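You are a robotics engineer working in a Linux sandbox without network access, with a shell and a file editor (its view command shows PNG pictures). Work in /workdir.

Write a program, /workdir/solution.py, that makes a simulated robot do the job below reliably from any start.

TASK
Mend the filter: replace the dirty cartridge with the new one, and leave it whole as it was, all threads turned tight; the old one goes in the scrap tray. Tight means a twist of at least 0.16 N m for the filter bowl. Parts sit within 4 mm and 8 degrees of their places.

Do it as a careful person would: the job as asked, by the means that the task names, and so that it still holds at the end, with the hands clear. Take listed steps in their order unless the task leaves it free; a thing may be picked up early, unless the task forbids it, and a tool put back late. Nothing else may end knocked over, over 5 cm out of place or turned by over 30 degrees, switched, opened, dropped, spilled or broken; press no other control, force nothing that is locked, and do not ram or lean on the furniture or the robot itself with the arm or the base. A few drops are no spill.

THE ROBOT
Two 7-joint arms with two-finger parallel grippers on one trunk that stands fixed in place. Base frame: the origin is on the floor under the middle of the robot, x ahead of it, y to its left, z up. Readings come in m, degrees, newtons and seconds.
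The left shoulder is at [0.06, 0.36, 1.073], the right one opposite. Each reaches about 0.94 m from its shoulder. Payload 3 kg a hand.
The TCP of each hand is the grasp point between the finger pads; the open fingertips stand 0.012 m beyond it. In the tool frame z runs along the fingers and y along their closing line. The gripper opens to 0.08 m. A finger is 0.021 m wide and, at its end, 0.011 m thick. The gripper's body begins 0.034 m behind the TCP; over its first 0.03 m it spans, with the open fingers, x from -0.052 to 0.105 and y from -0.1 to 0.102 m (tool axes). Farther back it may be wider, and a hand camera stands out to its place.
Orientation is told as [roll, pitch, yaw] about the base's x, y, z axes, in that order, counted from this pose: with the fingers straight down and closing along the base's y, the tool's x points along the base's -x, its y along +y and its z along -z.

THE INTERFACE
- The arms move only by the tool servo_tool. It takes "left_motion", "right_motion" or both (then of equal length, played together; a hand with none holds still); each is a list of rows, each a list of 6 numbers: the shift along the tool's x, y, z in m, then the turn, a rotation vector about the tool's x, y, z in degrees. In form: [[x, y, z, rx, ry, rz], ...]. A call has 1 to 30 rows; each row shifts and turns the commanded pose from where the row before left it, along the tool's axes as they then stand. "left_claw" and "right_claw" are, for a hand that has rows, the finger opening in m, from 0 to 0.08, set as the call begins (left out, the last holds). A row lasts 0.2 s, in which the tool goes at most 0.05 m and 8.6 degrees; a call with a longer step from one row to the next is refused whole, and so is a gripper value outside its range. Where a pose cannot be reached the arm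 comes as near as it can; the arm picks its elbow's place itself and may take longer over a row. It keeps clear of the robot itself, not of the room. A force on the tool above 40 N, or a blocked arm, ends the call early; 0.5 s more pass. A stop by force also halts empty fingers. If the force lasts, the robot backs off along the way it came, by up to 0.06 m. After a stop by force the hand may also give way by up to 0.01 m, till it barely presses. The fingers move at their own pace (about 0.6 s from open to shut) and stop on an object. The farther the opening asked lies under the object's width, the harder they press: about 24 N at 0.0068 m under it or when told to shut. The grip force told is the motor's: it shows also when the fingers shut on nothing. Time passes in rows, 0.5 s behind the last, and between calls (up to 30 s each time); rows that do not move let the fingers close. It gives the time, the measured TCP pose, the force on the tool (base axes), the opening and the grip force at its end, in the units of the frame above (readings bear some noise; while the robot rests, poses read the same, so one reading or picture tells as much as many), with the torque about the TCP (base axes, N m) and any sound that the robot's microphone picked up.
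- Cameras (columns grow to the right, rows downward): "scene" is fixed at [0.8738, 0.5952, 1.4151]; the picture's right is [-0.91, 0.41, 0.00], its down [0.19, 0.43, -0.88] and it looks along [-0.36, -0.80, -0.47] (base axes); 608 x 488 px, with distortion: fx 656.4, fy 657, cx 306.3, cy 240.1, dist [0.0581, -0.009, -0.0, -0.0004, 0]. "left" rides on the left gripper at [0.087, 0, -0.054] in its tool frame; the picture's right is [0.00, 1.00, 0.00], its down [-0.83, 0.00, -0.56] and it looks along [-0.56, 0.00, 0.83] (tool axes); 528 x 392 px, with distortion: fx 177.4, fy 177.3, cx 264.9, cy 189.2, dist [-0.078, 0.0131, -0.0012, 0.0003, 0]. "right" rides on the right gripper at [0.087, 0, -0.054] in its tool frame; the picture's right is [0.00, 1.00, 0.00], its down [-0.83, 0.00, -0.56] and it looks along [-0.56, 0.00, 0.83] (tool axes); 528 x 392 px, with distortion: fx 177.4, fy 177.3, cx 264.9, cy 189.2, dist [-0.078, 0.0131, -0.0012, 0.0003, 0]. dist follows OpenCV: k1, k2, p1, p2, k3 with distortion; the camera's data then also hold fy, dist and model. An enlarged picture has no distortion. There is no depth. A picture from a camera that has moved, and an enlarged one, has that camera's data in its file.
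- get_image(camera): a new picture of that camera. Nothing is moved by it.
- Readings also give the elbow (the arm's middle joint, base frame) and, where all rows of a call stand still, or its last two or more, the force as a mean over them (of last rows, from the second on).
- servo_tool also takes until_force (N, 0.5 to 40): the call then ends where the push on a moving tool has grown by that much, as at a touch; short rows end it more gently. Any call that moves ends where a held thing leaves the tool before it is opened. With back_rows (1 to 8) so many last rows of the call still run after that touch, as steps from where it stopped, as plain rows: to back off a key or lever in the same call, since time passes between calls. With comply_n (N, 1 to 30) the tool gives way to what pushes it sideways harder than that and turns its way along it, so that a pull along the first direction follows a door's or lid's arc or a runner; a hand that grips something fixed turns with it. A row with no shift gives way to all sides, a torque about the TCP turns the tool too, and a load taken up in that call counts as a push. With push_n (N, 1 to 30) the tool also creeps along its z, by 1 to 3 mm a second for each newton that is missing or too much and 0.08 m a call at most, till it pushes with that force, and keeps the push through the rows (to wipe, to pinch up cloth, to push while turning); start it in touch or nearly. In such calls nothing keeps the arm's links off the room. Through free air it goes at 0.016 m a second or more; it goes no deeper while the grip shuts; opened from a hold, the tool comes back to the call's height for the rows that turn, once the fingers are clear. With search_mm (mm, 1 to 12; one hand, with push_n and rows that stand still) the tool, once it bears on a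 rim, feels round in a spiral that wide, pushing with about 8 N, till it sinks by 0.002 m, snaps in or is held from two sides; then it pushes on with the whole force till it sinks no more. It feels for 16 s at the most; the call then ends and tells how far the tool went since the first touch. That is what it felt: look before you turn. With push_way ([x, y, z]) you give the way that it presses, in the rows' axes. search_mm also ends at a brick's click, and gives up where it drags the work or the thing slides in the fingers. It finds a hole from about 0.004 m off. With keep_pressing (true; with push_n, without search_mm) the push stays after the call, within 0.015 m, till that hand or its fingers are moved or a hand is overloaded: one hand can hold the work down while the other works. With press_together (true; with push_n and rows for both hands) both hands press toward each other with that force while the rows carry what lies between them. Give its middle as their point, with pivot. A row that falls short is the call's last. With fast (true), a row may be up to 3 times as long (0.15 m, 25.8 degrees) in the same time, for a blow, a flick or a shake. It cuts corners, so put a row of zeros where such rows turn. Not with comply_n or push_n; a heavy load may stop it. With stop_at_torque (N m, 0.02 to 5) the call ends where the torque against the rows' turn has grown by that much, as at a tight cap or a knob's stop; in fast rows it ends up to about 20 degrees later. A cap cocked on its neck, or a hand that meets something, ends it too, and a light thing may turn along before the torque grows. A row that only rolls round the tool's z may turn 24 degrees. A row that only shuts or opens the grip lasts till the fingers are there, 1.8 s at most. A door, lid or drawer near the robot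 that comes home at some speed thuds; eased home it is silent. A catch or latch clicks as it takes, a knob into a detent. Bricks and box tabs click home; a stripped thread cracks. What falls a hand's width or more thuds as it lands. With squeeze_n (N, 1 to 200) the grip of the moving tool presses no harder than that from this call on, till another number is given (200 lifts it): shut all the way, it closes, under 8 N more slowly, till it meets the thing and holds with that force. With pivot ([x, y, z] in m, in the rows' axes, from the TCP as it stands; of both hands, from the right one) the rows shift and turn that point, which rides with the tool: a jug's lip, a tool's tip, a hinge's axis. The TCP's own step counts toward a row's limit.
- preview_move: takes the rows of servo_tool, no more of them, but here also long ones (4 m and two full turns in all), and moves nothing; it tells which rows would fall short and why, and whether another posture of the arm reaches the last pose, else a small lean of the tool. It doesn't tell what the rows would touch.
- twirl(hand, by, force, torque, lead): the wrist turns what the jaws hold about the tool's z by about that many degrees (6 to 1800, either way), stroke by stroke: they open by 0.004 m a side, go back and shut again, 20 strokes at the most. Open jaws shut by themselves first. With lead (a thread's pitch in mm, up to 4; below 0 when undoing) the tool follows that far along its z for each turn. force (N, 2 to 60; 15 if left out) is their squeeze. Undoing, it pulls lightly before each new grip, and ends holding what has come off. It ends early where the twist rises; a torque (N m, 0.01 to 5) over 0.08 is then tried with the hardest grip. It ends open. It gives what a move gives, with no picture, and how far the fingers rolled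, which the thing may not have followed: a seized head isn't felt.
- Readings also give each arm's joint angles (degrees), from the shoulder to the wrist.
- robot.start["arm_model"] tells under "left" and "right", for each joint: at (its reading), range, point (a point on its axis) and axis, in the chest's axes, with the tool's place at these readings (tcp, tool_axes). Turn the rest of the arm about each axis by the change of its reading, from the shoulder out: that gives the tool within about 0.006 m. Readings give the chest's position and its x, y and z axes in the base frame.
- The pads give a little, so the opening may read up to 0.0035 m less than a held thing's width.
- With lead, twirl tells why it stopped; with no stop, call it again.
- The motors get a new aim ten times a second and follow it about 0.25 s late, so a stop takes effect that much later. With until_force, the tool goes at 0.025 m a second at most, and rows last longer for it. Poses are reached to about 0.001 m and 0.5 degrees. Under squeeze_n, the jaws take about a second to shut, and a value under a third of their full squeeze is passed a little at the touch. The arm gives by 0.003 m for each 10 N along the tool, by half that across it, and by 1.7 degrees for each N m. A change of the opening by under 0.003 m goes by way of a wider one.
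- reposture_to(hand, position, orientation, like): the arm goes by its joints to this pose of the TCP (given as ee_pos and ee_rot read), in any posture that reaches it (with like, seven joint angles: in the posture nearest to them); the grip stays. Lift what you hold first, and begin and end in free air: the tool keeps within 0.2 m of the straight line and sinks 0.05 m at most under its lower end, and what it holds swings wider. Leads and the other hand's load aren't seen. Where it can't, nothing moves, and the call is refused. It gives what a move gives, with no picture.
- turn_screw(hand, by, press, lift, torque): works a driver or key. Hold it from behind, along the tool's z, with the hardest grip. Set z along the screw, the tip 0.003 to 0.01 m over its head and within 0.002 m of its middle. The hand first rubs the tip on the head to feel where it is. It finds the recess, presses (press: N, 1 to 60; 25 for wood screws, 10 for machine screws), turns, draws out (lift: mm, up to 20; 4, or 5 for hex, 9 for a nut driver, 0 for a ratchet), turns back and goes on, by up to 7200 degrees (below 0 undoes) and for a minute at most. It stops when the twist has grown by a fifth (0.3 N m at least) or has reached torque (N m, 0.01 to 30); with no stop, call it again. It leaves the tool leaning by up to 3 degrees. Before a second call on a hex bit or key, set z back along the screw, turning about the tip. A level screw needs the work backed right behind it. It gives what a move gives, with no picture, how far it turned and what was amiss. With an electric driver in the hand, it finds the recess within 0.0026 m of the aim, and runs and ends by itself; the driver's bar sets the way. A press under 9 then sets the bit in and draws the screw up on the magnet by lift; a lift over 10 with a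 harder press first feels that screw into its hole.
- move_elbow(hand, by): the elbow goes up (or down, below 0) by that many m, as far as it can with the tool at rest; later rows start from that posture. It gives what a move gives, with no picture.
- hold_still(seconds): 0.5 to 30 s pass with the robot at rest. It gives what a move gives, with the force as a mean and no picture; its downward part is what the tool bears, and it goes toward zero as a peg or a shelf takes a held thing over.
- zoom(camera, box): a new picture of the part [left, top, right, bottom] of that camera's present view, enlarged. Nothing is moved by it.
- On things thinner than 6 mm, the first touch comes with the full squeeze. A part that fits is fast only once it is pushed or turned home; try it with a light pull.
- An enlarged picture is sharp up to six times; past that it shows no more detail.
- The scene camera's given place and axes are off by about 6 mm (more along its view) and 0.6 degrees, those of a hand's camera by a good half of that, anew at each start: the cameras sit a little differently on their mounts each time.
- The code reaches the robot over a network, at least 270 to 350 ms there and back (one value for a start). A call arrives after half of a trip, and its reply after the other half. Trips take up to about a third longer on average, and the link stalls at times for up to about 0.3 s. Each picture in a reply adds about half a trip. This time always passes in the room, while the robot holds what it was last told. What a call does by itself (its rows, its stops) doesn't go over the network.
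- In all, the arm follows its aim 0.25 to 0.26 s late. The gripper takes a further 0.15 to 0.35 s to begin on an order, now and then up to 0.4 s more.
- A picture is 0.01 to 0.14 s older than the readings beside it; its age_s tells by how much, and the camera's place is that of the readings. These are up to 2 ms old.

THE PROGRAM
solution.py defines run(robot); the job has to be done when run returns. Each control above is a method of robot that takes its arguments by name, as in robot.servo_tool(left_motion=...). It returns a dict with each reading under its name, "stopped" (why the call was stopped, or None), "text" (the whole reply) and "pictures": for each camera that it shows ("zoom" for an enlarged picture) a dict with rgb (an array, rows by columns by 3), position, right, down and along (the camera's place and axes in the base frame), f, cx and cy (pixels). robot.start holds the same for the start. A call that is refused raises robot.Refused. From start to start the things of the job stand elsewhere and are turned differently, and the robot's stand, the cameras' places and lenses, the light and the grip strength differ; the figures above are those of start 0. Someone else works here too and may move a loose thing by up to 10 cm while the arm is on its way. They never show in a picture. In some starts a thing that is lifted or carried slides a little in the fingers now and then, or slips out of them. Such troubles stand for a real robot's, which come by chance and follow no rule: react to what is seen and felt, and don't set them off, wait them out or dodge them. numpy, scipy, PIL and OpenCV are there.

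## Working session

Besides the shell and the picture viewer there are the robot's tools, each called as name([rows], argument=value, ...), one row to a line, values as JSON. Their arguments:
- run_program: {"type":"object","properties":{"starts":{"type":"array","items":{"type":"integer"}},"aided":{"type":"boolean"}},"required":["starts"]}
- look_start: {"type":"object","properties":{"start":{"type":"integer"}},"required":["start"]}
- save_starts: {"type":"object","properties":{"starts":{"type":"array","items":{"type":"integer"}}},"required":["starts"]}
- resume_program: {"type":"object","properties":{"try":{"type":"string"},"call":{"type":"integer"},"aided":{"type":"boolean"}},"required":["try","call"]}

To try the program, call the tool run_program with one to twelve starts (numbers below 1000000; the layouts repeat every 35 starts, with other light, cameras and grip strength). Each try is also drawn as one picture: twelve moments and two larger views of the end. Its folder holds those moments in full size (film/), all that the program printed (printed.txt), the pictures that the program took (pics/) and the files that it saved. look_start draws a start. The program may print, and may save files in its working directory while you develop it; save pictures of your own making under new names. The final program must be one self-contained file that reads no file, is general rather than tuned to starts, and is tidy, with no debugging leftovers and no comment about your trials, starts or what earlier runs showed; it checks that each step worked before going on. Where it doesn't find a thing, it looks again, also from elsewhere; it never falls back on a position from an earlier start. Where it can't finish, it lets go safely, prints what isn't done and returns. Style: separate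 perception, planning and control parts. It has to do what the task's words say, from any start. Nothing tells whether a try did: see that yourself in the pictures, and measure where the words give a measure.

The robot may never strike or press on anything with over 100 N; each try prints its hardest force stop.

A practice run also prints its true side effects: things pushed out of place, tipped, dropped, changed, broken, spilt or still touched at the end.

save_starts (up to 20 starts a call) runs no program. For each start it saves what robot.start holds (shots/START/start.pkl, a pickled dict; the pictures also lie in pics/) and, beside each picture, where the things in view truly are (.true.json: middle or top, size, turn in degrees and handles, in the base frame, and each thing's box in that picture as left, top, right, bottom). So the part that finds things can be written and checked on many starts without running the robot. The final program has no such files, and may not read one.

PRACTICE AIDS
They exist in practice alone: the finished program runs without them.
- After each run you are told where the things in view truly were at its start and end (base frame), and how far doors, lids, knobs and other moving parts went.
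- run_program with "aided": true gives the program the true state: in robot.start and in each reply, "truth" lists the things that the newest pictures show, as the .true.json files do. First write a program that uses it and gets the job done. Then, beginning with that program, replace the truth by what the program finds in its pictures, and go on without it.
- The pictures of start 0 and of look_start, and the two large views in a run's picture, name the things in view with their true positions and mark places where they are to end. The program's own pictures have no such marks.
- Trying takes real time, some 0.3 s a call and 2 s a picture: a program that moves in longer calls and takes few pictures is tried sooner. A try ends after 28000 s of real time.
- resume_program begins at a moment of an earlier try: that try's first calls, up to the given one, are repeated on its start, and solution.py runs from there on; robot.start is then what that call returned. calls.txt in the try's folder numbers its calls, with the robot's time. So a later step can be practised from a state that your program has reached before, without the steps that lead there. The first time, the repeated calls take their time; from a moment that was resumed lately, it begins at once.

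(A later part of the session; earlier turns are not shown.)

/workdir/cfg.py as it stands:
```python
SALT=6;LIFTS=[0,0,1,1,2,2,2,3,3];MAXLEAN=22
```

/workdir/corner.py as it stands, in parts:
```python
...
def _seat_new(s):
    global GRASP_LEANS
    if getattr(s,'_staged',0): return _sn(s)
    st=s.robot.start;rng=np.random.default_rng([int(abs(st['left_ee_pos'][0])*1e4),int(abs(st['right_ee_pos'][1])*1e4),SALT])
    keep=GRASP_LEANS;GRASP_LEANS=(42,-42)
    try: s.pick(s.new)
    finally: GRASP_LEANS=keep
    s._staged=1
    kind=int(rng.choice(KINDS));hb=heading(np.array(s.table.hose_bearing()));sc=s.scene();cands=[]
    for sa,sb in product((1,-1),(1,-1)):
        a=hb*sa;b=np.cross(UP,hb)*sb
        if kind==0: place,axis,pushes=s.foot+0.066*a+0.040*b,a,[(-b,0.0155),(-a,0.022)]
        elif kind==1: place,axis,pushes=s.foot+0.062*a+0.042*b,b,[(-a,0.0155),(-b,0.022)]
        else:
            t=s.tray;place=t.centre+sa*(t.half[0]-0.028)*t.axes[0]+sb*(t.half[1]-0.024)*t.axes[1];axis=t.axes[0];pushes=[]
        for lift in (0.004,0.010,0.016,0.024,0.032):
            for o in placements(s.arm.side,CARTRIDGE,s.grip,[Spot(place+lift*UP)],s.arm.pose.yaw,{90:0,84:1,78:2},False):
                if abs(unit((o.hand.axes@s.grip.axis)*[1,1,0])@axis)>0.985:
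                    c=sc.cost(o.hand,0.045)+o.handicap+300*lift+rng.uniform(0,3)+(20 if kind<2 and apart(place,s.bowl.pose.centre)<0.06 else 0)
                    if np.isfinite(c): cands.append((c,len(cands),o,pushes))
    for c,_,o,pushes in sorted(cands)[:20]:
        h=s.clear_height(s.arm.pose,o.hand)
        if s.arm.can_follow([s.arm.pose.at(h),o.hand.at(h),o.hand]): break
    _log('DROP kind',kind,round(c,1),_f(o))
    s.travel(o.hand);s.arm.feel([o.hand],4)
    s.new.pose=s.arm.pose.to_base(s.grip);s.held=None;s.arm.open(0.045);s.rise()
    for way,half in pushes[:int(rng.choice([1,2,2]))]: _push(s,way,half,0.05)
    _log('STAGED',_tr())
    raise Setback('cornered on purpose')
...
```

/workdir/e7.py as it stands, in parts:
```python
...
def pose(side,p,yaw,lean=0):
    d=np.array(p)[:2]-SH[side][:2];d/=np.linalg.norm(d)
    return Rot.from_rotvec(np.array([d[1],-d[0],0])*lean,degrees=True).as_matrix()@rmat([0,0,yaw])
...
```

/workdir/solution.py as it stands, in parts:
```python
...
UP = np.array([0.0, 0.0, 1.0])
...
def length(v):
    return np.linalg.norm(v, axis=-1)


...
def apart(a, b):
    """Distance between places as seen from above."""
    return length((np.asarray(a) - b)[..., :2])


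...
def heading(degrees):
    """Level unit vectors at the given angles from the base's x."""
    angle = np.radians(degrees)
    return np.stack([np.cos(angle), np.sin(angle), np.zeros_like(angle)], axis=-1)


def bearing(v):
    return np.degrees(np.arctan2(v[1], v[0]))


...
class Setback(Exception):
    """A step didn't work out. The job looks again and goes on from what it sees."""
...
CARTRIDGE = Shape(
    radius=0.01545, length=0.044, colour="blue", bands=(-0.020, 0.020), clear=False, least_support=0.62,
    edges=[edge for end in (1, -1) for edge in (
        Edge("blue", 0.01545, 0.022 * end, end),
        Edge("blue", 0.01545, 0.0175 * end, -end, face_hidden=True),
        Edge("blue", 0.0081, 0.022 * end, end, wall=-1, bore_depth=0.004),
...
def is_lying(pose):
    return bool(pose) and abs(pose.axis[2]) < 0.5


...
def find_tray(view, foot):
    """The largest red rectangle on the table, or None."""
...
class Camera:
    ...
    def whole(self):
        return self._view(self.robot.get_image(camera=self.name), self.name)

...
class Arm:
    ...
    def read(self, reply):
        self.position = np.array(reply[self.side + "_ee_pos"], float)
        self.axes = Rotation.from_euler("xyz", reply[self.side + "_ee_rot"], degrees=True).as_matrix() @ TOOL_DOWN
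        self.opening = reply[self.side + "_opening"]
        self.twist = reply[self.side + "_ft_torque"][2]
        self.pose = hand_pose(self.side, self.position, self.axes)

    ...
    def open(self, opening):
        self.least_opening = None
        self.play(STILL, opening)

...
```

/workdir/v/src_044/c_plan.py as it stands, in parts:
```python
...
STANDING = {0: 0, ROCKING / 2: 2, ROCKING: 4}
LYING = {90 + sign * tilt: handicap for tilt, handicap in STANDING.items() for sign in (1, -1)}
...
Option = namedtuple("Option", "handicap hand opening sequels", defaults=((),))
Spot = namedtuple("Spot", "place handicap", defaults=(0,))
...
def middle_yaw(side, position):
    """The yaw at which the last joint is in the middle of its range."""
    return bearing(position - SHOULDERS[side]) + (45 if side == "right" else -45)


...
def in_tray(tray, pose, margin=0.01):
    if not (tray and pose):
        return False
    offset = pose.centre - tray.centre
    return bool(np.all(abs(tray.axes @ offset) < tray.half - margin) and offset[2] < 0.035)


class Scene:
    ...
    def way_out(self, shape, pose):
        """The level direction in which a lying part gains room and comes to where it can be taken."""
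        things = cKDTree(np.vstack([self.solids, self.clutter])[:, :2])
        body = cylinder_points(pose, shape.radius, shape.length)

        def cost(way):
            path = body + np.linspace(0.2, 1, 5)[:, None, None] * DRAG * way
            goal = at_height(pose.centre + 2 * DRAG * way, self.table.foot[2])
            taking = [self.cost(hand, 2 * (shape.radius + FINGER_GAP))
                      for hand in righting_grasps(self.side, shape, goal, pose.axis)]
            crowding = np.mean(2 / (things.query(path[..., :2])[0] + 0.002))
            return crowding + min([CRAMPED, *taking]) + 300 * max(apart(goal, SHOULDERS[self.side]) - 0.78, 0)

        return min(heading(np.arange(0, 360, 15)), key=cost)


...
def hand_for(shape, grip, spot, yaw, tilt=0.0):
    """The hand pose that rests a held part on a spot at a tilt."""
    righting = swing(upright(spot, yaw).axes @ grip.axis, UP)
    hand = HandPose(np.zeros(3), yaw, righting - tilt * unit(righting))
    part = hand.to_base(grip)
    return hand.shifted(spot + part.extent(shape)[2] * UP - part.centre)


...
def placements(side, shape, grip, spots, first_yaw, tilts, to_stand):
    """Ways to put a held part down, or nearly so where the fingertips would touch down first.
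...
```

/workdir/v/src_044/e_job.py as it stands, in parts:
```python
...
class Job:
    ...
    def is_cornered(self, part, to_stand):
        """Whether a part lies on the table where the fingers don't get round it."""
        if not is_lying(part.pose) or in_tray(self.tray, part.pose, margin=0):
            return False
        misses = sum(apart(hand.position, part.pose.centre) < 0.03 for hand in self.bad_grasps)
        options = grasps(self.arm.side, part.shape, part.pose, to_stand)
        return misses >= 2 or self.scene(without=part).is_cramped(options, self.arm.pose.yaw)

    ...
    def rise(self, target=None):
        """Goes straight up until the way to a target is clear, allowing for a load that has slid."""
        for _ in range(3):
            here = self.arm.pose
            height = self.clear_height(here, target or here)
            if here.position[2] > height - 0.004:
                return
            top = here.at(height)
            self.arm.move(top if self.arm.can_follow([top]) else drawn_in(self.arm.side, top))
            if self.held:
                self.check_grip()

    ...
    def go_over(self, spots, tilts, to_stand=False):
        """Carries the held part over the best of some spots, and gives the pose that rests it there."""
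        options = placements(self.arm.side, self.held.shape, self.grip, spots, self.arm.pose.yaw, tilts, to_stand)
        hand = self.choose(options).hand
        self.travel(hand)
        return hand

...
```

View /workdir/runs/045_start3011/film.png

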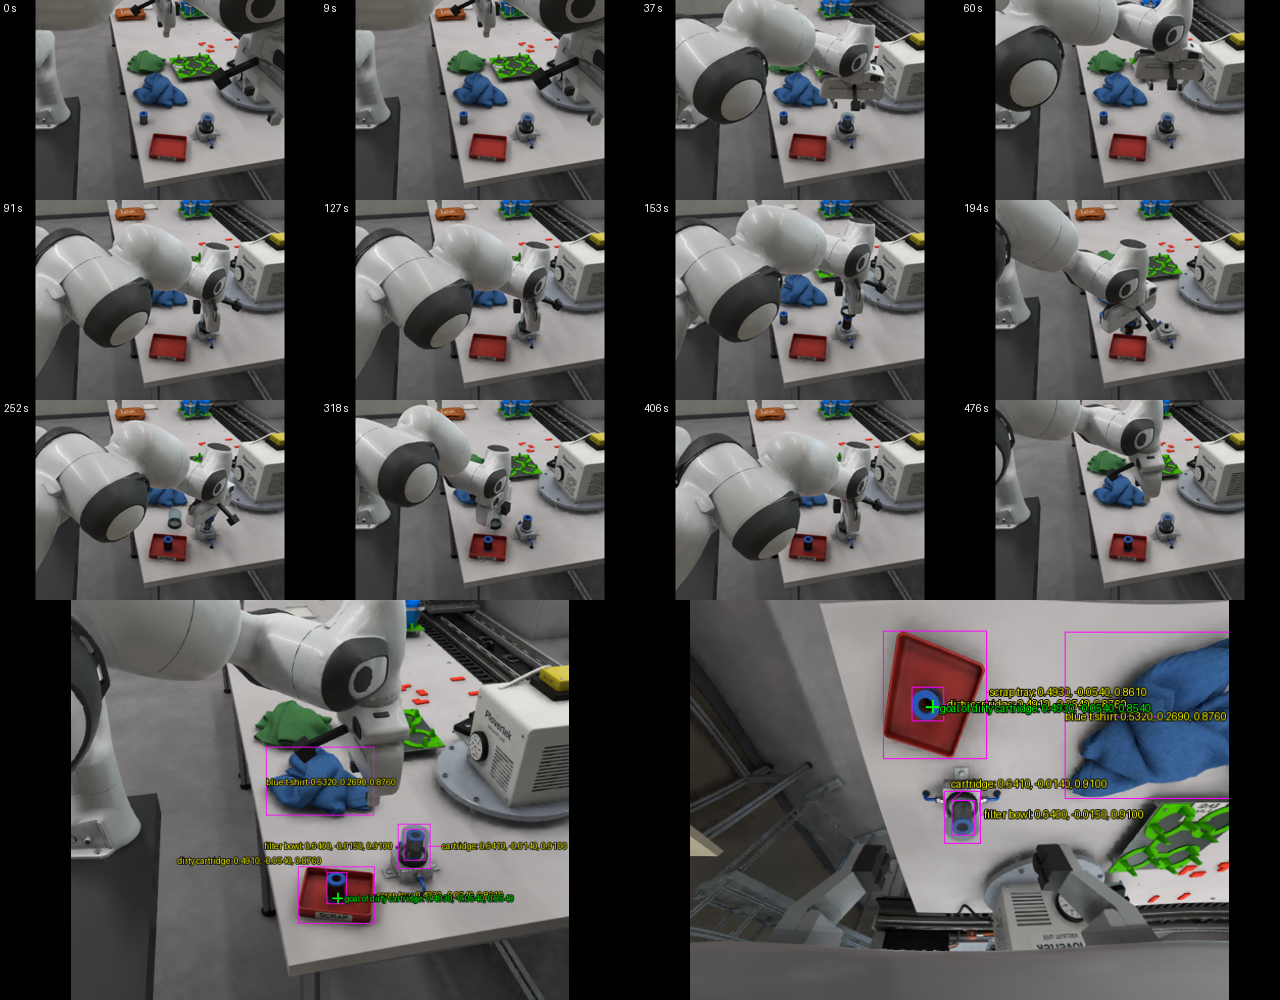

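run_program(starts=[3012,3013,3014,3015,3016,3017,3018,3019,3020,3021,3022,3023], aided=false)

```text
start 3012: the program ran to its end; ended at 415 s after 210 calls; force stops 0; side effects: none; picture: runs/046_start3012/film.png
truly, at the start (base frame, m): cartridge middle [0.661, -0.012, 0.872], turned 18.0 degrees; filter bowl middle [0.74, -0.115, 0.91], turned -90.0 degrees; dirty cartridge middle [0.74, -0.115, 0.91], turned -90.0 degrees; scrap top [0.596, -0.128, 0.854], turned -88.0 degrees; blue t-shirt middle [0.632, 0.169, 0.876]; scrap tray middle [0.596, -0.128, 0.861], turned -88.0 degrees
truly, at the end (base frame, m): cartridge middle [0.741, -0.115, 0.91], turned 3.0 degrees; filter bowl middle [0.74, -0.115, 0.91], turned -80.0 degrees; dirty cartridge middle [0.595, -0.125, 0.876], turned -90.0 degrees; scrap top [0.596, -0.128, 0.854], turned -88.0 degrees; scrap tray middle [0.596, -0.128, 0.861], turned -88.0 degrees; blue t-shirt middle [0.632, 0.169, 0.876]
The filter is mended.

start 3013: the program ran to its end; ended at 411 s after 208 calls; force stops 0; side effects: none; picture: runs/046_start3013/film.png
truly, at the start (base frame, m): cartridge middle [0.602, -0.036, 0.872], turned -176.0 degrees; filter bowl middle [0.64, 0.035, 0.91], turned -90.0 degrees; dirty cartridge middle [0.64, 0.035, 0.91], turned -90.0 degrees; scrap top [0.475, 0.009, 0.854], turned -97.0 degrees; blue t-shirt middle [0.533, 0.319, 0.876]; cup pallet middle [0.75, 0.495, 0.875], turned -90.0 degrees; scrap tray middle [0.475, 0.009, 0.861], turned -97.0 degrees
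truly, at the end (base frame, m): cartridge middle [0.641, 0.034, 0.91], turned -177.0 degrees; filter bowl middle [0.64, 0.035, 0.91], turned -63.0 degrees; dirty cartridge middle [0.476, 0.009, 0.876], turned -91.0 degrees; scrap top [0.475, 0.009, 0.854], turned -97.0 degrees; scrap tray middle [0.475, 0.009, 0.861], turned -97.0 degrees; blue t-shirt middle [0.533, 0.319, 0.876]
The filter is mended.

start 3014: the program ran to its end; ended at 400 s after 203 calls; force stops 0; side effects: none; picture: runs/046_start3014/film.png
truly, at the start (base frame, m): cartridge middle [0.531, 0.065, 0.872], turned -58.0 degrees; filter bowl middle [0.69, -0.065, 0.91], turned -90.0 degrees; dirty cartridge middle [0.69, -0.065, 0.91], turned -90.0 degrees; scrap top [0.539, -0.072, 0.854], turned -32.0 degrees; blue t-shirt middle [0.582, 0.219, 0.876]; cup pallet middle [0.8, 0.395, 0.875], turned -90.0 degrees; scrap tray middle [0.539, -0.072, 0.861], turned -32.0 degrees
truly, at the end (base frame, m): cartridge middle [0.689, -0.066, 0.91], turned -58.0 degrees; filter bowl middle [0.69, -0.065, 0.91], turned -128.0 degrees; dirty cartridge middle [0.537, -0.072, 0.876], turned -79.0 degrees; scrap top [0.539, -0.072, 0.854], turned -32.0 degrees; scrap tray middle [0.539, -0.072, 0.861], turned -32.0 degrees; blue t-shirt middle [0.582, 0.219, 0.876]
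The filter is mended.

start 3015: the program ran to its end; ended at 394 s after 195 calls; force stops 0; side effects: none; picture: runs/046_start3015/film.png
truly, at the start (base frame, m): cartridge middle [0.727, -0.17, 0.872], turned -34.0 degrees; filter bowl middle [0.79, -0.115, 0.91], turned -90.0 degrees; dirty cartridge middle [0.79, -0.115, 0.91], turned -90.0 degrees; scrap top [0.63, -0.129, 0.854], turned -97.0 degrees; blue t-shirt middle [0.682, 0.169, 0.876]; scrap tray middle [0.63, -0.129, 0.861], turned -97.0 degrees
truly, at the end (base frame, m): cartridge middle [0.79, -0.115, 0.91], turned -33.0 degrees; filter bowl middle [0.79, -0.115, 0.91], turned -124.0 degrees; dirty cartridge middle [0.63, -0.13, 0.876], turned 0.0 degrees; scrap top [0.63, -0.129, 0.854], turned -97.0 degrees; scrap tray middle [0.63, -0.129, 0.861], turned -97.0 degrees; blue t-shirt middle [0.682, 0.169, 0.876]
The filter is mended.

start 3016: the program ran to its end; ended at 417 s after 208 calls; force stops 0; side effects: none; picture: runs/046_start3016/film.png
truly, at the start (base frame, m): cartridge middle [0.564, 0.05, 0.872], turned 164.0 degrees; filter bowl middle [0.74, -0.015, 0.91], turned -90.0 degrees; dirty cartridge middle [0.74, -0.015, 0.91], turned -90.0 degrees; scrap top [0.595, -0.063, 0.854], turned -89.0 degrees; blue t-shirt middle [0.632, 0.269, 0.876]; scrap tray middle [0.595, -0.063, 0.861], turned -89.0 degrees
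truly, at the end (base frame, m): cartridge middle [0.74, -0.015, 0.91], turned 179.0 degrees; filter bowl middle [0.74, -0.015, 0.91], turned -58.0 degrees; dirty cartridge middle [0.594, -0.065, 0.876], turned -104.0 degrees; scrap top [0.595, -0.063, 0.854], turned -89.0 degrees; scrap tray middle [0.595, -0.063, 0.861], turned -89.0 degrees; blue t-shirt middle [0.632, 0.269, 0.876]
The filter is mended.

start 3017: the program ran to its end; ended at 479 s after 219 calls; force stops 0; side effects: none; picture: runs/046_start3017/film.png
truly, at the start (base frame, m): cartridge middle [0.71, 0.018, 0.872], turned 112.0 degrees; filter bowl middle [0.69, -0.115, 0.91], turned -90.0 degrees; dirty cartridge middle [0.69, -0.115, 0.91], turned -90.0 degrees; scrap top [0.549, -0.114, 0.854], turned -34.0 degrees; blue t-shirt middle [0.582, 0.169, 0.876]; scrap tray middle [0.549, -0.114, 0.861], turned -34.0 degrees; cup pallet middle [0.8, 0.345, 0.875], turned -90.0 degrees
truly, at the end (base frame, m): cartridge middle [0.689, -0.115, 0.91], turned 107.0 degrees; filter bowl middle [0.69, -0.115, 0.91], turned -149.0 degrees; dirty cartridge middle [0.548, -0.114, 0.876], turned -90.0 degrees; scrap top [0.549, -0.114, 0.854], turned -34.0 degrees; scrap tray middle [0.549, -0.114, 0.861], turned -34.0 degrees; blue t-shirt middle [0.582, 0.169, 0.876]
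Setback: the new cartridge doesn't show where it was.
The filter is mended.

start 3018: the program ran to its end; ended at 424 s after 207 calls; force stops 0; side effects: none; picture: runs/046_start3018/film.png
truly, at the start (base frame, m): cartridge middle [0.668, 0.171, 0.872], turned 73.0 degrees; filter bowl middle [0.74, 0.085, 0.91], turned -90.0 degrees; dirty cartridge middle [0.74, 0.085, 0.91], turned -90.0 degrees; scrap top [0.605, 0.035, 0.854], turned -91.0 degrees; blue t-shirt middle [0.632, 0.369, 0.876]; scrap tray middle [0.605, 0.035, 0.861], turned -91.0 degrees
truly, at the end (base frame, m): cartridge middle [0.74, 0.085, 0.91], turned 84.0 degrees; filter bowl middle [0.74, 0.085, 0.91], turned -93.0 degrees; dirty cartridge middle [0.604, 0.034, 0.876], turned -135.0 degrees; scrap top [0.605, 0.035, 0.854], turned -91.0 degrees; scrap tray middle [0.605, 0.035, 0.861], turned -91.0 degrees; blue t-shirt middle [0.632, 0.369, 0.876]
Setback: the new cartridge doesn't show where it was.
The filter is mended.

start 3019: the program ran to its end; ended at 402 s after 202 calls; force stops 0; side effects: none; picture: runs/046_start3019/film.png
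truly, at the start (base frame, m): cartridge middle [0.744, 0.107, 0.872], turned 22.0 degrees; filter bowl middle [0.69, -0.015, 0.91], turned -90.0 degrees; dirty cartridge middle [0.69, -0.015, 0.91], turned -90.0 degrees; scrap top [0.535, -0.01, 0.854], turned -75.0 degrees; blue t-shirt middle [0.582, 0.269, 0.876]; scrap tray middle [0.535, -0.01, 0.861], turned -75.0 degrees; cup pallet middle [0.8, 0.445, 0.875], turned -90.0 degrees
truly, at the end (base frame, m): cartridge middle [0.69, -0.015, 0.91], turned 22.0 degrees; filter bowl middle [0.69, -0.015, 0.91], turned -33.0 degrees; dirty cartridge middle [0.535, -0.01, 0.876], turned -90.0 degrees; scrap top [0.535, -0.01, 0.854], turned -75.0 degrees; scrap tray middle [0.535, -0.01, 0.861], turned -75.0 degrees; blue t-shirt middle [0.582, 0.269, 0.876]
The filter is mended.

start 3020: the program ran to its end; ended at 405 s after 194 calls; force stops 0; side effects: none; picture: runs/046_start3020/film.png
truly, at the start (base frame, m): cartridge middle [0.692, -0.023, 0.872], turned -111.0 degrees; filter bowl middle [0.69, -0.115, 0.91], turned -90.0 degrees; dirty cartridge middle [0.69, -0.115, 0.91], turned -90.0 degrees; scrap top [0.53, -0.125, 0.854], turned 16.0 degrees; blue t-shirt middle [0.582, 0.169, 0.876]; scrap tray middle [0.53, -0.125, 0.861], turned 16.0 degrees
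truly, at the end (base frame, m): cartridge middle [0.69, -0.114, 0.91], turned -111.0 degrees; filter bowl middle [0.69, -0.115, 0.91], turned -168.0 degrees; dirty cartridge middle [0.527, -0.126, 0.876], turned -76.0 degrees; scrap top [0.53, -0.125, 0.854], turned 16.0 degrees; scrap tray middle [0.53, -0.125, 0.861], turned 16.0 degrees; blue t-shirt middle [0.582, 0.169, 0.876]
The filter is mended.

start 3021: the program ran to its end; ended at 393 s after 195 calls; force stops 0; side effects: none; picture: runs/046_start3021/film.png
truly, at the start (base frame, m): cartridge middle [0.55, 0.12, 0.872], turned -161.0 degrees; filter bowl middle [0.69, 0.035, 0.91], turned -90.0 degrees; dirty cartridge middle [0.69, 0.035, 0.91], turned -90.0 degrees; scrap top [0.532, -0.021, 0.854], turned 70.0 degrees; blue t-shirt middle [0.583, 0.319, 0.876]; scrap tray middle [0.532, -0.021, 0.861], turned 70.0 degrees; cup pallet middle [0.8, 0.495, 0.875], turned -90.0 degrees
truly, at the end (base frame, m): cartridge middle [0.69, 0.036, 0.91], turned -162.0 degrees; filter bowl middle [0.69, 0.035, 0.91], turned -78.0 degrees; dirty cartridge middle [0.53, -0.02, 0.876], turned -135.0 degrees; scrap top [0.532, -0.021, 0.854], turned 70.0 degrees; scrap tray middle [0.532, -0.021, 0.861], turned 70.0 degrees; blue t-shirt middle [0.583, 0.319, 0.876]
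The filter is mended.

start 3022: the program ran to its end; ended at 446 s after 239 calls; force stops 0; side effects: none; picture: runs/046_start3022/film.png
truly, at the start (base frame, m): cartridge middle [0.761, 0.141, 0.872], turned -180.0 degrees; filter bowl middle [0.69, 0.035, 0.91], turned -90.0 degrees; dirty cartridge middle [0.69, 0.035, 0.91], turned -90.0 degrees; scrap top [0.526, 0.065, 0.854], turned -73.0 degrees; blue t-shirt middle [0.583, 0.319, 0.876]; scrap tray middle [0.526, 0.065, 0.861], turned -73.0 degrees
truly, at the end (base frame, m): cartridge middle [0.691, 0.035, 0.91], turned 175.0 degrees; filter bowl middle [0.69, 0.035, 0.91], turned -70.0 degrees; dirty cartridge middle [0.526, 0.065, 0.876], turned -72.0 degrees; scrap top [0.526, 0.065, 0.854], turned -73.0 degrees; scrap tray middle [0.526, 0.065, 0.861], turned -73.0 degrees; blue t-shirt middle [0.583, 0.319, 0.876]
The filter is mended.

start 3023: the program ran to its end; ended at 385 s after 191 calls; force stops 0; side effects: none; picture: runs/046_start3023/film.png
truly, at the start (base frame, m): cartridge middle [0.578, -0.105, 0.872], turned 150.0 degrees; filter bowl middle [0.64, -0.015, 0.91], turned -90.0 degrees; dirty cartridge middle [0.64, -0.015, 0.91], turned -90.0 degrees; scrap top [0.52, 0.059, 0.854], turned -13.0 degrees; blue t-shirt middle [0.532, 0.269, 0.876]; scrap tray middle [0.52, 0.059, 0.861], turned -13.0 degrees; cup pallet middle [0.75, 0.445, 0.875], turned -90.0 degrees
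truly, at the end (base frame, m): cartridge middle [0.639, -0.015, 0.91], turned 150.0 degrees; filter bowl middle [0.64, -0.015, 0.91], turned -79.0 degrees; dirty cartridge middle [0.519, 0.057, 0.876], turned -30.0 degrees; scrap top [0.52, 0.059, 0.854], turned -13.0 degrees; scrap tray middle [0.52, 0.059, 0.861], turned -13.0 degrees; blue t-shirt middle [0.532, 0.269, 0.876]
The filter is mended.
```

```bash
cd /workdir; cat src/b_see.py
```

```text
# ======================================================================================
# Perception
# ======================================================================================

# An edge of a round part at which `colour` ends. A rim lies at one height along the axis, between
# a flat face (1 or -1: the way it looks along the axis) and a wall (1: outer wall, -1: bore).
# An edge with face 0 is the side line of a wall and runs over several heights. Where the face and
# the wall both show, a rim is a crease, at which only the "shade" changes, either way.
Edge = namedtuple("Edge", "colour radius height face wall bore_depth face_hidden", defaults=(1, 0.0, False))

# A round part. `bands` are the heights of its rings of `colour`. Its support is how much of its outline
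# a picture bears out, as a share of the `distinct` part of it; from `least_support` on, it counts as seen.
Shape = namedtuple("Shape", "radius length colour bands edges clear least_support distinct", defaults=(1.0,))

CARTRIDGE = Shape(
    radius=0.01545, length=0.044, colour="blue", bands=(-0.020, 0.020), clear=False, least_support=0.62,
    edges=[edge for end in (1, -1) for edge in (
        Edge("blue", 0.01545, 0.022 * end, end),
        Edge("blue", 0.01545, 0.0175 * end, -end, face_hidden=True),
        Edge("blue", 0.0081, 0.022 * end, end, wall=-1, bore_depth=0.004),
        Edge("shade", 0.01545, 0.022 * end, end),
        Edge("shade", 0.0081, 0.022 * end, end, wall=-1))])
BOWL = Shape(
    radius=0.026, length=0.060, colour="black", bands=(-0.024,), clear=True, least_support=0.55,
    edges=[Edge("black", 0.026, -0.030, -1),
           Edge("black", 0.026, -0.0174, 1),
           Edge("black", 0.0221, -0.030, -1, wall=-1, bore_depth=0.0126),
           Edge("black", 0.0221, -0.0174, 1, wall=-1, bore_depth=0.0126),
           Edge("black", 0.026, np.linspace(-0.028, -0.020, 4), 0),
           Edge("tint", 0.0242, 0.027, 1),
           Edge("tint", 0.0245, np.linspace(-0.010, 0.024, 8), 0)])
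FILLED_BOWL = BOWL._replace(least_support=0.57, distinct=0.85, edges=[edge for edge in BOWL.edges if edge.wall > 0])
CLOSED_FILTER = BOWL._replace(clear=False, least_support=0.62,
                              edges=FILLED_BOWL.edges + [edge for edge in CARTRIDGE.edges if edge.colour == "blue"])

SEAT_HEIGHT = 0.060    # middle of the seated cartridge, and of the tight bowl, over the table
PEG_HEIGHT = 0.054     # top of the peg that the cartridge slips over
WORK_AREA = np.array([0.30, 0.42, 0.0])   # how far from the filter things are looked for
TRAY_HEIGHT = 0.022
TRAY_FLOOR = 0.004
TRAY_RED = 0.55        # log of red over green
MOST_CAST = 0.3        # how red a white thing may look in coloured light
FAIR_SUPPORT = 0.70    # needed to believe in a part where none was expected
PLAIN_SUPPORT = 0.76   # a part that is borne out this well needs no further look
EDGE_CONTRAST = {"blue": 0.35, "black": 0.45, "tint": 0.08, "shade": 0.25}
EDGE_WEIGHT = {"blue": 1.0, "black": 1.0, "tint": 0.3, "shade": 0.7}

Tray = namedtuple("Tray", "centre axes half whole")


@dataclass(frozen=True)
class Pose:
    """Middle and axis of a round part, and its support in the picture that showed it."""
    centre: np.ndarray
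    axis: np.ndarray
    support: float = 0.0

    @property
    def tilt(self):
        return length(swing(self.axis, UP))

    def extent(self, shape):
        """Half the size of the part along the base's axes."""
        return shape.length / 2 * abs(self.axis) + shape.radius * np.sqrt(np.maximum(1 - self.axis ** 2, 0))


def best_of(*poses):
    return max(filter(None, poses), key=lambda pose: pose.support, default=None)


def is_plain(pose):
    return bool(pose) and pose.support >= PLAIN_SUPPORT


def is_lying(pose):
    return bool(pose) and abs(pose.axis[2]) < 0.5


def mirrored(shape, pose):
    """The pose with the first band in the same place and the rest of the part on its other side."""
    return Pose(pose.centre + 2 * shape.bands[0] * pose.axis, -pose.axis)


class Lens:
    """Where points appear in a camera's picture."""

    def __init__(self, picture, eye, axes):
        self.eye, self.axes = eye, axes
        self.focal = np.array([picture["f"], picture.get("fy", picture["f"])])
        self.middle = np.array([picture["cx"], picture["cy"]])
        self.dist = np.asarray(picture.get("dist", np.zeros(5)), float)
        self.size = np.array(picture["rgb"].shape[1::-1])

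    def pixels(self, points):
        local = (points - self.eye) @ self.axes.T
        depth = np.maximum(local[..., 2], 1e-4)
        x, y = local[..., 0] / depth, local[..., 1] / depth
        k1, k2, p1, p2, k3 = self.dist
        r2 = np.minimum(x * x + y * y, 4.0)
        gain = 1 + r2 * (k1 + r2 * (k2 + r2 * k3))
        bent = np.stack([x * gain + 2 * p1 * x * y + p2 * (r2 + 2 * x * x),
                         y * gain + 2 * p2 * x * y + p1 * (r2 + 2 * y * y)], axis=-1)
        return bent * self.focal + self.middle

    def pixel_size(self, point):
        return length(point - self.eye) / self.focal[0]


def picture_axes(picture):
    return np.array([picture[key] for key in ("right", "down", "along")], float)


class View(Lens):
    """A picture. Its colours are log ratios, so the steps between them don't depend on the light."""

    def __init__(self, picture, eye):
        super().__init__(picture, eye, picture_axes(picture))
        smooth = cv2.GaussianBlur(np.asarray(picture["rgb"], np.float32), (0, 0), 0.7)
        self.layers = cv2.split(smooth)
        red, green, blue = cv2.split(np.log(smooth + 12))
        most, least = np.maximum.reduce([red, green, blue]), np.minimum.reduce([red, green, blue])
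        self.colours = {"blue": blue - (red + green) / 2, "red": red - (green + blue) / 2, "tint": green - red,
                        "dark": -(red + green + blue) / 3, "black": -most - 0.7 * (most - least)}

    def sample(self, image, points):
        """The values of an image where the points appear; NaN outside it."""
        pixels = self.pixels(points)
        return ndimage.map_coordinates(image, [pixels[..., 1], pixels[..., 0]], order=1, cval=np.nan)

    def step(self, image, points, normals, gap):
        return self.sample(image, points - gap * normals) - self.sample(image, points + gap * normals)

    def colour_drop(self, colour, points, normals, gap):
        """How much a colour falls across edge points; 1 is a plain edge."""
        if colour == "shade":
            drop = np.hypot(*(self.step(self.colours[name], points, normals, gap) for name in ("blue", "dark")))
        else:
            drop = self.step(self.colours[colour], points, normals, gap)
        return drop / EDGE_CONTRAST[colour]


def outline(shape, eye, centres, axes, spokes):
    """For each edge of a shape in many poses: colour, points, outward normals and which points show."""
    centre, axis = centres[:, None], axes[:, None]
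    toward = eye - centre - dot(eye - centre, axis)[..., None] * axis
    front = unit(toward)
    flank = np.cross(axis, front)
    for edge in shape.edges:
        if edge.face:
            angle, height = (np.arange(spokes)[None] + 0.5) * 2 * np.pi / spokes, edge.height
        else:
            grazing = np.arccos(edge.radius / np.maximum(length(toward), edge.radius))
            angle, height = grazing * np.repeat([1, -1], len(edge.height)), np.tile(edge.height, 2)[:, None]
        radial = np.cos(angle)[..., None] * front + np.sin(angle)[..., None] * flank
        points = centre + height * axis + edge.radius * radial
        ray = unit(eye - points)
        rise = dot(ray, axis)
        wall_shows, face_shows = edge.wall * dot(ray, radial) > 0, edge.face * rise > 0
        if not edge.face:
            shows = np.ones_like(wall_shows)
        elif edge.colour == "shade":
            shows = wall_shows & face_shows
        elif edge.wall < 0:
            run = (ray - rise[..., None] * axis) / np.where(abs(rise) < 1e-3, 1e-3, rise)[..., None]
            far_end = edge.radius * radial - edge.face * edge.bore_depth * run
            shows = (length(far_end) < edge.radius - 0.001) & (face_shows | shape.clear)
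        else:
            shows = (wall_shows & ~face_shows) if edge.face_hidden else (wall_shows != face_shows)
        normals = unit(np.cross(np.cross(axis, radial) if edge.face else axis, ray))
        normals *= np.sign(dot(normals, edge.wall * radial + edge.face * axis))[..., None]
        yield edge.colour, points, normals, shows


def band_cover(view, shape, centres, axis):
    """How well narrow patches of the shape's colour cover its bands, for many places."""
    span = int(np.clip(0.025 / view.pixel_size(centres.mean(axis=0)), 5, 201)) | 1
    patches = cv2.morphologyEx(view.colours[shape.colour], cv2.MORPH_TOPHAT, np.ones((span, span), np.uint8))
    patches = np.minimum(patches, 1.5 * EDGE_CONTRAST[shape.colour])
    ring = heading(np.arange(0, 360, 45))[:, :2] @ np.linalg.svd(axis[None])[2][1:] * (shape.radius - 0.002)
    return sum(np.nan_to_num(view.sample(patches, centres + height * axis + spoke))
               for height in shape.bands for spoke in ring)


def best_guesses(view, shape, stances, count, spacing):
    """The distinct poses whose outlines match a picture best. A stance is an axis with many places."""
    centres, axes = [], []
    for axis, places in stances:
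        places = places.reshape(-1, 3)
        likely = np.argsort(-band_cover(view, shape, places, axis))[:max(400, len(places) // 50)]
        centres.append(places[likely])
        axes.append(np.tile(axis, (len(likely), 1)))
    centres, axes = np.vstack(centres), np.vstack(axes)
    matched, shown = 0, 0
    for colour, points, normals, shows in outline(shape, view.eye, centres, axes, 16):
        drop = np.nan_to_num(view.colour_drop(colour, points, normals, 0.002))
        matched += np.sum(np.clip(drop, -1, 1) * shows, axis=1)
        shown += np.sum(shows, axis=1)
    score, guesses = matched / shown, []
    while len(guesses) < count and score.max() > 0.25:
        best = score.argmax()
        guesses.append(Pose(centres[best], axes[best], score[best]))
        aside = length(np.cross(centres - centres[best], unit(centres[best] - view.eye)))
        score[(aside < spacing) & (dot(axes, axes[best]) > 0.7)] = 0
    return guesses


def nearest_edges(view, colour, points, normals, window, gap):
    """How far along its normal each outline point is from a fitting edge, and how plain that edge is."""
    shifts = np.linspace(-window, window, 41)
    normals = normals[:, None]
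    probes = points[:, None] + shifts[:, None] * normals
    drop = view.colour_drop(colour, probes, normals, 2 * gap)
    change = np.nan_to_num(sum(view.step(layer, probes, normals, gap) ** 2 for layer in view.layers))
    peaks = np.clip(np.nan_to_num(drop), 0, 1) * (change >= ndimage.maximum_filter1d(change, 9, axis=1))
    best = np.argmax(np.minimum(peaks, 0.6) * (1 - 0.6 * abs(shifts / window)), axis=1)
    strength = peaks[np.arange(len(best)), best]
    return shifts[best], np.where(strength > 0.3, strength, 0)


def fit_pose(view, shape, guess, first_window):
    """Moves a guessed pose until its outline lies on the picture's edges, looking ever less far for them."""
    pixel = view.pixel_size(guess.centre)
    gap, noise = max(0.0003, pixel), max(0.0003, 0.7 * pixel)
    tilt_axes = np.linalg.svd(guess.axis[None])[2][1:]
    prior = np.array([0.03] * 3 + [np.radians(5)] * 2) ** -2.0
    state, pose = np.zeros(5), guess
    for window in np.geomspace(first_window, 2.5 * noise, 6):
        rows, misses, strengths, weights = [], [], [], []
        for colour, points, normals, shows in outline(shape, view.eye, pose.centre[None], pose.axis[None], 48):
            points, normals = points[shows], normals[shows]
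            miss, strength = nearest_edges(view, colour, points, normals, window, gap)
            rows.append(np.hstack([normals, np.cross(points - pose.centre, normals) @ tilt_axes.T]))
            misses.append(miss)
            strengths.append(strength)
            weights.append(np.full(len(miss), EDGE_WEIGHT[colour]))
        rows, misses, strengths, weights = map(np.concatenate, (rows, misses, strengths, weights))
        step = np.zeros(5)
        for scale in np.maximum(window / np.arange(1, 5), noise):
            trust = weights * strengths / (1 + ((misses - rows @ step) / scale) ** 2) ** 2 / (3 * noise) ** 2
            step = np.linalg.solve(rows.T * trust @ rows + np.diag(prior), rows.T * trust @ misses - prior * state)
        state += step
        borne_out = np.average((strengths > 0) & (abs(misses - rows @ step) < 2 * noise), weights=weights)
        pose = Pose(guess.centre + state[:3], turn(np.degrees(state[3:] @ tilt_axes)) @ guess.axis,
                    borne_out / shape.distinct)
    return pose


def match_near(view, shape, expected, reach):
    """The part's pose within a box about the expected one, or None."""
    column, box = lattice(expected.centre, reach * UP, 0.001), lattice(expected.centre, reach, 0.002)
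    first, second = 8 * np.linalg.svd(expected.axis[None])[2][1:]
    tilted = [(turn(tilt) @ expected.axis, box) for tilt in (first, -first, second, -second)]
    fits = [fit_pose(view, shape, guess, window)
            for stances, count, window in (([(expected.axis, column)], 2, 0.0015),
                                           ([(expected.axis, box)], 3, 0.002), (tilted, 3, 0.004))
            for guess in best_guesses(view, shape, stances, count, 0.0015)]
    best = max(fits, key=lambda pose: pose.support - 0.01 * length(swing(pose.axis, expected.axis)), default=None)
    if best is None or best.support < shape.least_support:
        return None
    return replace(best, axis=-best.axis) if shape is CARTRIDGE and best.axis[2] < 0 else best


def resting_stances(shape, foot):
    """Yields sets of ways in which a part may rest near the filter's foot: standing, fallen, propped up."""
    table, on_filter = lattice(foot, WORK_AREA, 0.003), lattice(foot + 0.04 * UP, (0.045, 0.045, 0.012), 0.003)
    propped = [lattice(foot + 0.01 * UP, WORK_AREA, 0.004), on_filter[::2, ::2, ::2] + 0.01 * UP]
    most = 90 if shape is CARTRIDGE else 180
    for tilts, step, floors in (((0,), 360, [table, on_filter]), ((90, 180), 15, [table, on_filter]),
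                                ((22, 45, 68, 90, 112, 135, 158), 30, propped)):
        axes = [turn(tilt * level) @ UP for tilt in tilts if tilt <= most
                for level in heading(np.arange(0, 1 if tilt == 180 else 180 if tilt == most else 360, step))]
        yield [(axis, floor + Pose(foot, axis).extent(shape)[2] * UP) for axis in axes for floor in floors]


def pleats_are_brown(view, pose):
    """Whether a cartridge is the dirty one; None where its pleats don't show."""
    toward = unit(view.eye - pose.centre)
    end = pose.axis if toward @ pose.axis > 0 else -pose.axis
    if toward @ end > 0.96:
        return None
    front = unit(toward - (toward @ end) * end)
    spokes = heading(np.linspace(-45, 45, 9))[:, None, :2] @ np.array([front, np.cross(end, front)])
    pleats = pose.centre + 0.0145 * spokes + np.linspace(-0.012, 0.008, 6)[:, None] * end
    red, dark = view.colours["red"], view.colours["dark"]
    brightest = np.median(red[dark <= np.percentile(dark, 15)])
    cast = brightest if abs(brightest) < MOST_CAST else 0
    return bool(np.median(np.nan_to_num(view.sample(red, pleats))) - cast > 0.24)


def find_tray(view, foot):
    """The largest red rectangle on the table, or None."""
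    cells = lattice(foot + TRAY_HEIGHT * UP, WORK_AREA, 0.002)[:, :, 0]
    red = -view.sample(view.colours["tint"], cells)
    labels, count = ndimage.label(np.nan_to_num(red) > TRAY_RED)
    if not count:
        return None
    blob = labels == np.bincount(labels.ravel())[1:].argmax() + 1
    middle, size, angle = cv2.minAreaRect(np.float32(cells[blob][:, :2] * 1000))
    half = np.array(size) / 2000
    if half.min() < 0.02:
        return None
    cut = np.isnan(red[ndimage.binary_dilation(blob, iterations=2)]).any()
    return Tray(at_height(np.array(middle) / 1000, foot[2] + TRAY_FLOOR), heading(np.array([angle, angle + 90])),
                half, whole=not cut and half.min() > 0.035)


class TableMap:
    """Which parts of the table about the filter have been seen bare."""
    CELL = 0.004

    def __init__(self, foot):
        self.foot = foot
        self.cells = lattice(foot, WORK_AREA, self.CELL)[:, :, 0]
        self.bare = np.zeros(self.cells.shape[:2], bool)
        self.hose_votes = np.zeros(180)

    def add(self, view, rows):
        """Takes in the first so many rows of a picture."""
        blue, red, dark = (view.sample(view.colours[name][:rows], self.cells) for name in ("blue", "red", "dark"))
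        seen = np.isfinite(dark)
        near = seen & (apart(self.cells, self.foot) < 0.15)
        if near.any():
            blue, red, dark = (np.nan_to_num(layer - np.median(layer[near])) for layer in (blue, red, dark))
            smooth = np.hypot(*np.gradient(dark)) < 0.08
            self.bare |= seen & smooth & (abs(blue) < 0.08) & (abs(red) < 0.08) & (dark < 0.4)
        hoses = self.foot + 0.016 * UP + np.multiply.outer((-0.052, -0.046, 0.046, 0.052), heading(np.arange(180)))
        self.hose_votes += np.nan_to_num(view.sample(view.colours["blue"][:rows], hoses)).sum(axis=0)

    def hose_bearing(self):
        """The way in which the filter's two blue hoses stand out from its block."""
        return float(ndimage.uniform_filter1d(self.hose_votes, 9, mode="wrap").argmax())

    def depth_in(self, region):
        return ndimage.distance_transform_edt(np.pad(region, 1))[1:-1, 1:-1] * self.CELL

    def room(self):
        """For each cell of the bare stretch about the filter, the distance to that stretch's edge."""
        room = self.depth_in(self.bare)
        stretches = ndimage.label(room > 0.012)[0]
        return room * np.isin(stretches, stretches[(apart(self.cells, self.foot) < 0.12) & (stretches > 0)])

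    def inland(self):
        """For each cell, the distance to the table's outline as far as that has been seen."""
        table = np.uint8(self.room() > 0)
        if table.any():
            cv2.fillConvexPoly(table, cv2.convexHull(cv2.findNonZero(table)), 1)
        return self.depth_in(table)

    def clutter(self):
        """Places on which something stands, or may."""
        return self.cells[::2, ::2][~self.bare[::2, ::2]]


def camera_shift(sightings):
    """The hand camera's error of place (tool axes) and the true place of a thing that it saw from
    several sides, with the worst miss. A sighting is the tool's axes and where the thing appeared."""
    rows = np.vstack([np.hstack([-axes, np.eye(3)]) for axes, _ in sightings] + [0.05 * np.eye(3, 6)])
    seen = np.concatenate([place for _, place in sightings] + [np.zeros(3)])
    answer = np.linalg.lstsq(rows, seen, rcond=None)[0]
    return answer[:3], answer[3:], abs(rows @ answer - seen)[:-3].max()


class Camera:
    """A camera of the robot; that of a hand rides on its arm."""

    def __init__(self, robot, name, arm=None):
        self.robot, self.name, self.arm = robot, name, arm
        self.shift, self.latest = np.zeros(3), None
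        self.picture = robot.get_image(camera=name)["pictures"][name]
        origin, axes = self._carrier()
        self.mount = (self.picture["position"] - origin) @ axes, picture_axes(self.picture) @ axes

    def _carrier(self):
        return (self.arm.position, self.arm.axes) if self.arm else (np.zeros(3), np.eye(3))

    def _view(self, reply, key):
        self.latest = View(reply["pictures"][key], self.lens().eye)
        return self.latest

    def lens(self):
        origin, axes = self._carrier()
        return Lens(self.picture, origin + axes @ (self.mount[0] + self.shift), self.mount[1] @ axes.T)

    def clear_rows(self):
        """How many rows of the picture are clear of the fingers."""
        lens = self.lens()
        if not self.arm:
            return int(lens.size[1])
        return int(lens.pixels(self.arm.position + self.arm.axes @ [0.016, 0, 0.016])[1])

    def whole(self):
        return self._view(self.robot.get_image(camera=self.name), self.name)

    def zoom(self, low, high):
        return self._view(self.robot.zoom(camera=self.name, box=[int(v) for v in (*low, *high)]), "zoom")

    def sweep(self):
        """Pictures that are sharp enough to search, and together cover what the camera sees."""
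        if not self.arm:
            yield self.whole()
            return
        width, rows = self.lens().size[0], self.clear_rows()
        for left in (0.03, 0.40):
            yield self.zoom((left * width, 0), ((left + 0.57) * width, rows))

    def confirm(self, shape, expected, reach):
        """The part's pose in an enlarged picture if it is within reach of the expected one, else None."""
        lens, reach = self.lens(), np.broadcast_to(reach, 3)
        corners = lens.pixels(expected.centre + CORNERS * (expected.extent(shape) + reach))
        low, high = np.maximum(corners.min(axis=0), 0), np.minimum(corners.max(axis=0), lens.size)
        return match_near(self.zoom(low, high), shape, expected, reach) if np.all(high - low > 12) else None

    def guesses(self, shape, stance_sets):
        """Yields rough poses that are worth a closer look, trying the sets of stances in turn."""
        views = list(self.sweep())
        for stances in stance_sets:
            found = [guess for view in views for guess in best_guesses(view, shape, stances, 4, shape.radius)]
            yield from sorted(found, key=lambda pose: -pose.support)[:5]
```

```bash
cd /workdir; head -c 600 runs/046_start3022/calls.txt; echo; awk '{print $0}' runs/046_start3022/calls.txt | cut -c1-60 | awk '{print $1,$2,$3,$4,$5}' | awk '{c[$2" "$3" "$4]++} END{}' ; grep -o "servo_tool\|zoom\|get_image\|hold_still\|preview_move" runs/046_start3022/calls.txt | sort | uniq -c;  grep -o "servo_tool\|zoom\|get_image\|hold_still\|preview_move" runs/046_start3021/calls.txt | sort | uniq -c
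```

```text
1 0.2 s get_image
2 0.7 s get_image
3 5.8 s zoom
4 8.9 s get_image
5 10.1 s zoom
6 16.0 s servo_tool
7 16.3 s get_image
8 19.5 s servo_tool
9 21.5 s servo_tool
10 21.8 s zoom
11 27.7 s servo_tool
12 28.1 s zoom
13 33.2 s servo_tool
14 33.5 s zoom
15 39.2 s servo_tool
16 39.5 s zoom
17 44.6 s servo_tool
18 44.9 s zoom
19 52.4 s servo_tool
20 52.8 s get_image
21 53.4 s zoom
22 58.9 s servo_tool
23 59.2 s get_image
24 62.9 s servo_tool
25 63.2 s get_image
26 65.0 s servo_tool
27 66.0 s servo_tool
28 67.0 s servo_tool
29 70.5 s servo_tool
30 71.5 s servo_tool
31 72.5 s servo_tool
32 73.5 s servo_t
      9 get_image
     32 hold_still
     18 preview_move
    143 servo_tool
     37 zoom
      9 get_image
     12 hold_still
     16 preview_move
    123 servo_tool
     35 zoom
```

```bash
cd /workdir; cp solution.py v/good_046.py; python - <<'E'
import re
p='src/e_job.py';s=open(p).read()
old='''        for _ in range(3):
            hand = self.go_over([Spot(self.tray.centre)], {**STANDING, **LYING})
            expected, self.tray = self.tray, find_tray(self.camera.whole(), self.foot)
            if not self.tray:
                break
            if apart(self.tray.centre, expected.centre) < 0.015:
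'''
new='''        for _ in range(3):
            if not self.tray:
                break
            hand = self.go_over([Spot(self.tray.centre)], {**STANDING, **LYING})
            expected, self.tray = self.tray, find_tray(self.camera.whole(), self.foot)
            if self.tray and apart(self.tray.centre, expected.centre) < 0.015:
'''
assert old in s;s=s.replace(old,new)
old='''        """Whether a part lies on the table where the fingers don't get round it."""
        if not is_lying(part.pose) or in_tray(self.tray, part.pose, margin=0):
'''
new='''        """Whether a part lies where the fingers don't get round it."""
        if not is_lying(part.pose):
'''
assert old in s;s=s.replace(old,new)
open(p,'w').write(s)
p='src/c_plan.py';s=open(p).read()
old='''        """The level direction in which a lying part gains room and comes to where it can be taken."""
'''
new='''        """The level direction in which a lying part gains room and comes to where it can be taken.
        In the tray it may only roll, since sliding would take the tray along."""
'''
assert old in s;s=s.replace(old,new)
old='''        return min(heading(np.arange(0, 360, 15)), key=cost)
'''
new='''        step = 180 if in_tray(self.tray, pose, margin=0) else 15
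        return min(heading(bearing(pose.axis) + np.arange(-90, 270, step)), key=cost)
'''
assert old in s;s=s.replace(old,new)
open(p,'w').write(s)
p='corner.py';s=open(p).read()
old="for o in placements(s.arm.side,CARTRIDGE,s.grip,[Spot(place+lift*UP)],s.arm.pose.yaw,{90:0,84:1,78:2},False):"
new="for o in [Option((90-t)/6,h,0.045) for t in (90,84,78,72) for y in np.arange(-130,131,5) for h in [hand_for(CARTRIDGE,s.grip,place+lift*UP,middle_yaw(s.arm.side,place)+y,t)] if length(h.lean)<=54]:"
assert old in s;s=s.replace(old,new)
s=s.replace("    for c,_,o,pushes in sorted(cands)[:20]:","    if not cands: raise Setback('harness found no staging pose')\n    for c,_,o,pushes in sorted(cands)[:20]:")
open(p,'w').write(s)
E
echo 'SALT=1;KINDS=[2]' > cfg.py; ./mk.sh dbg.py cfg.py corner.py
```

```text
(no output)
```

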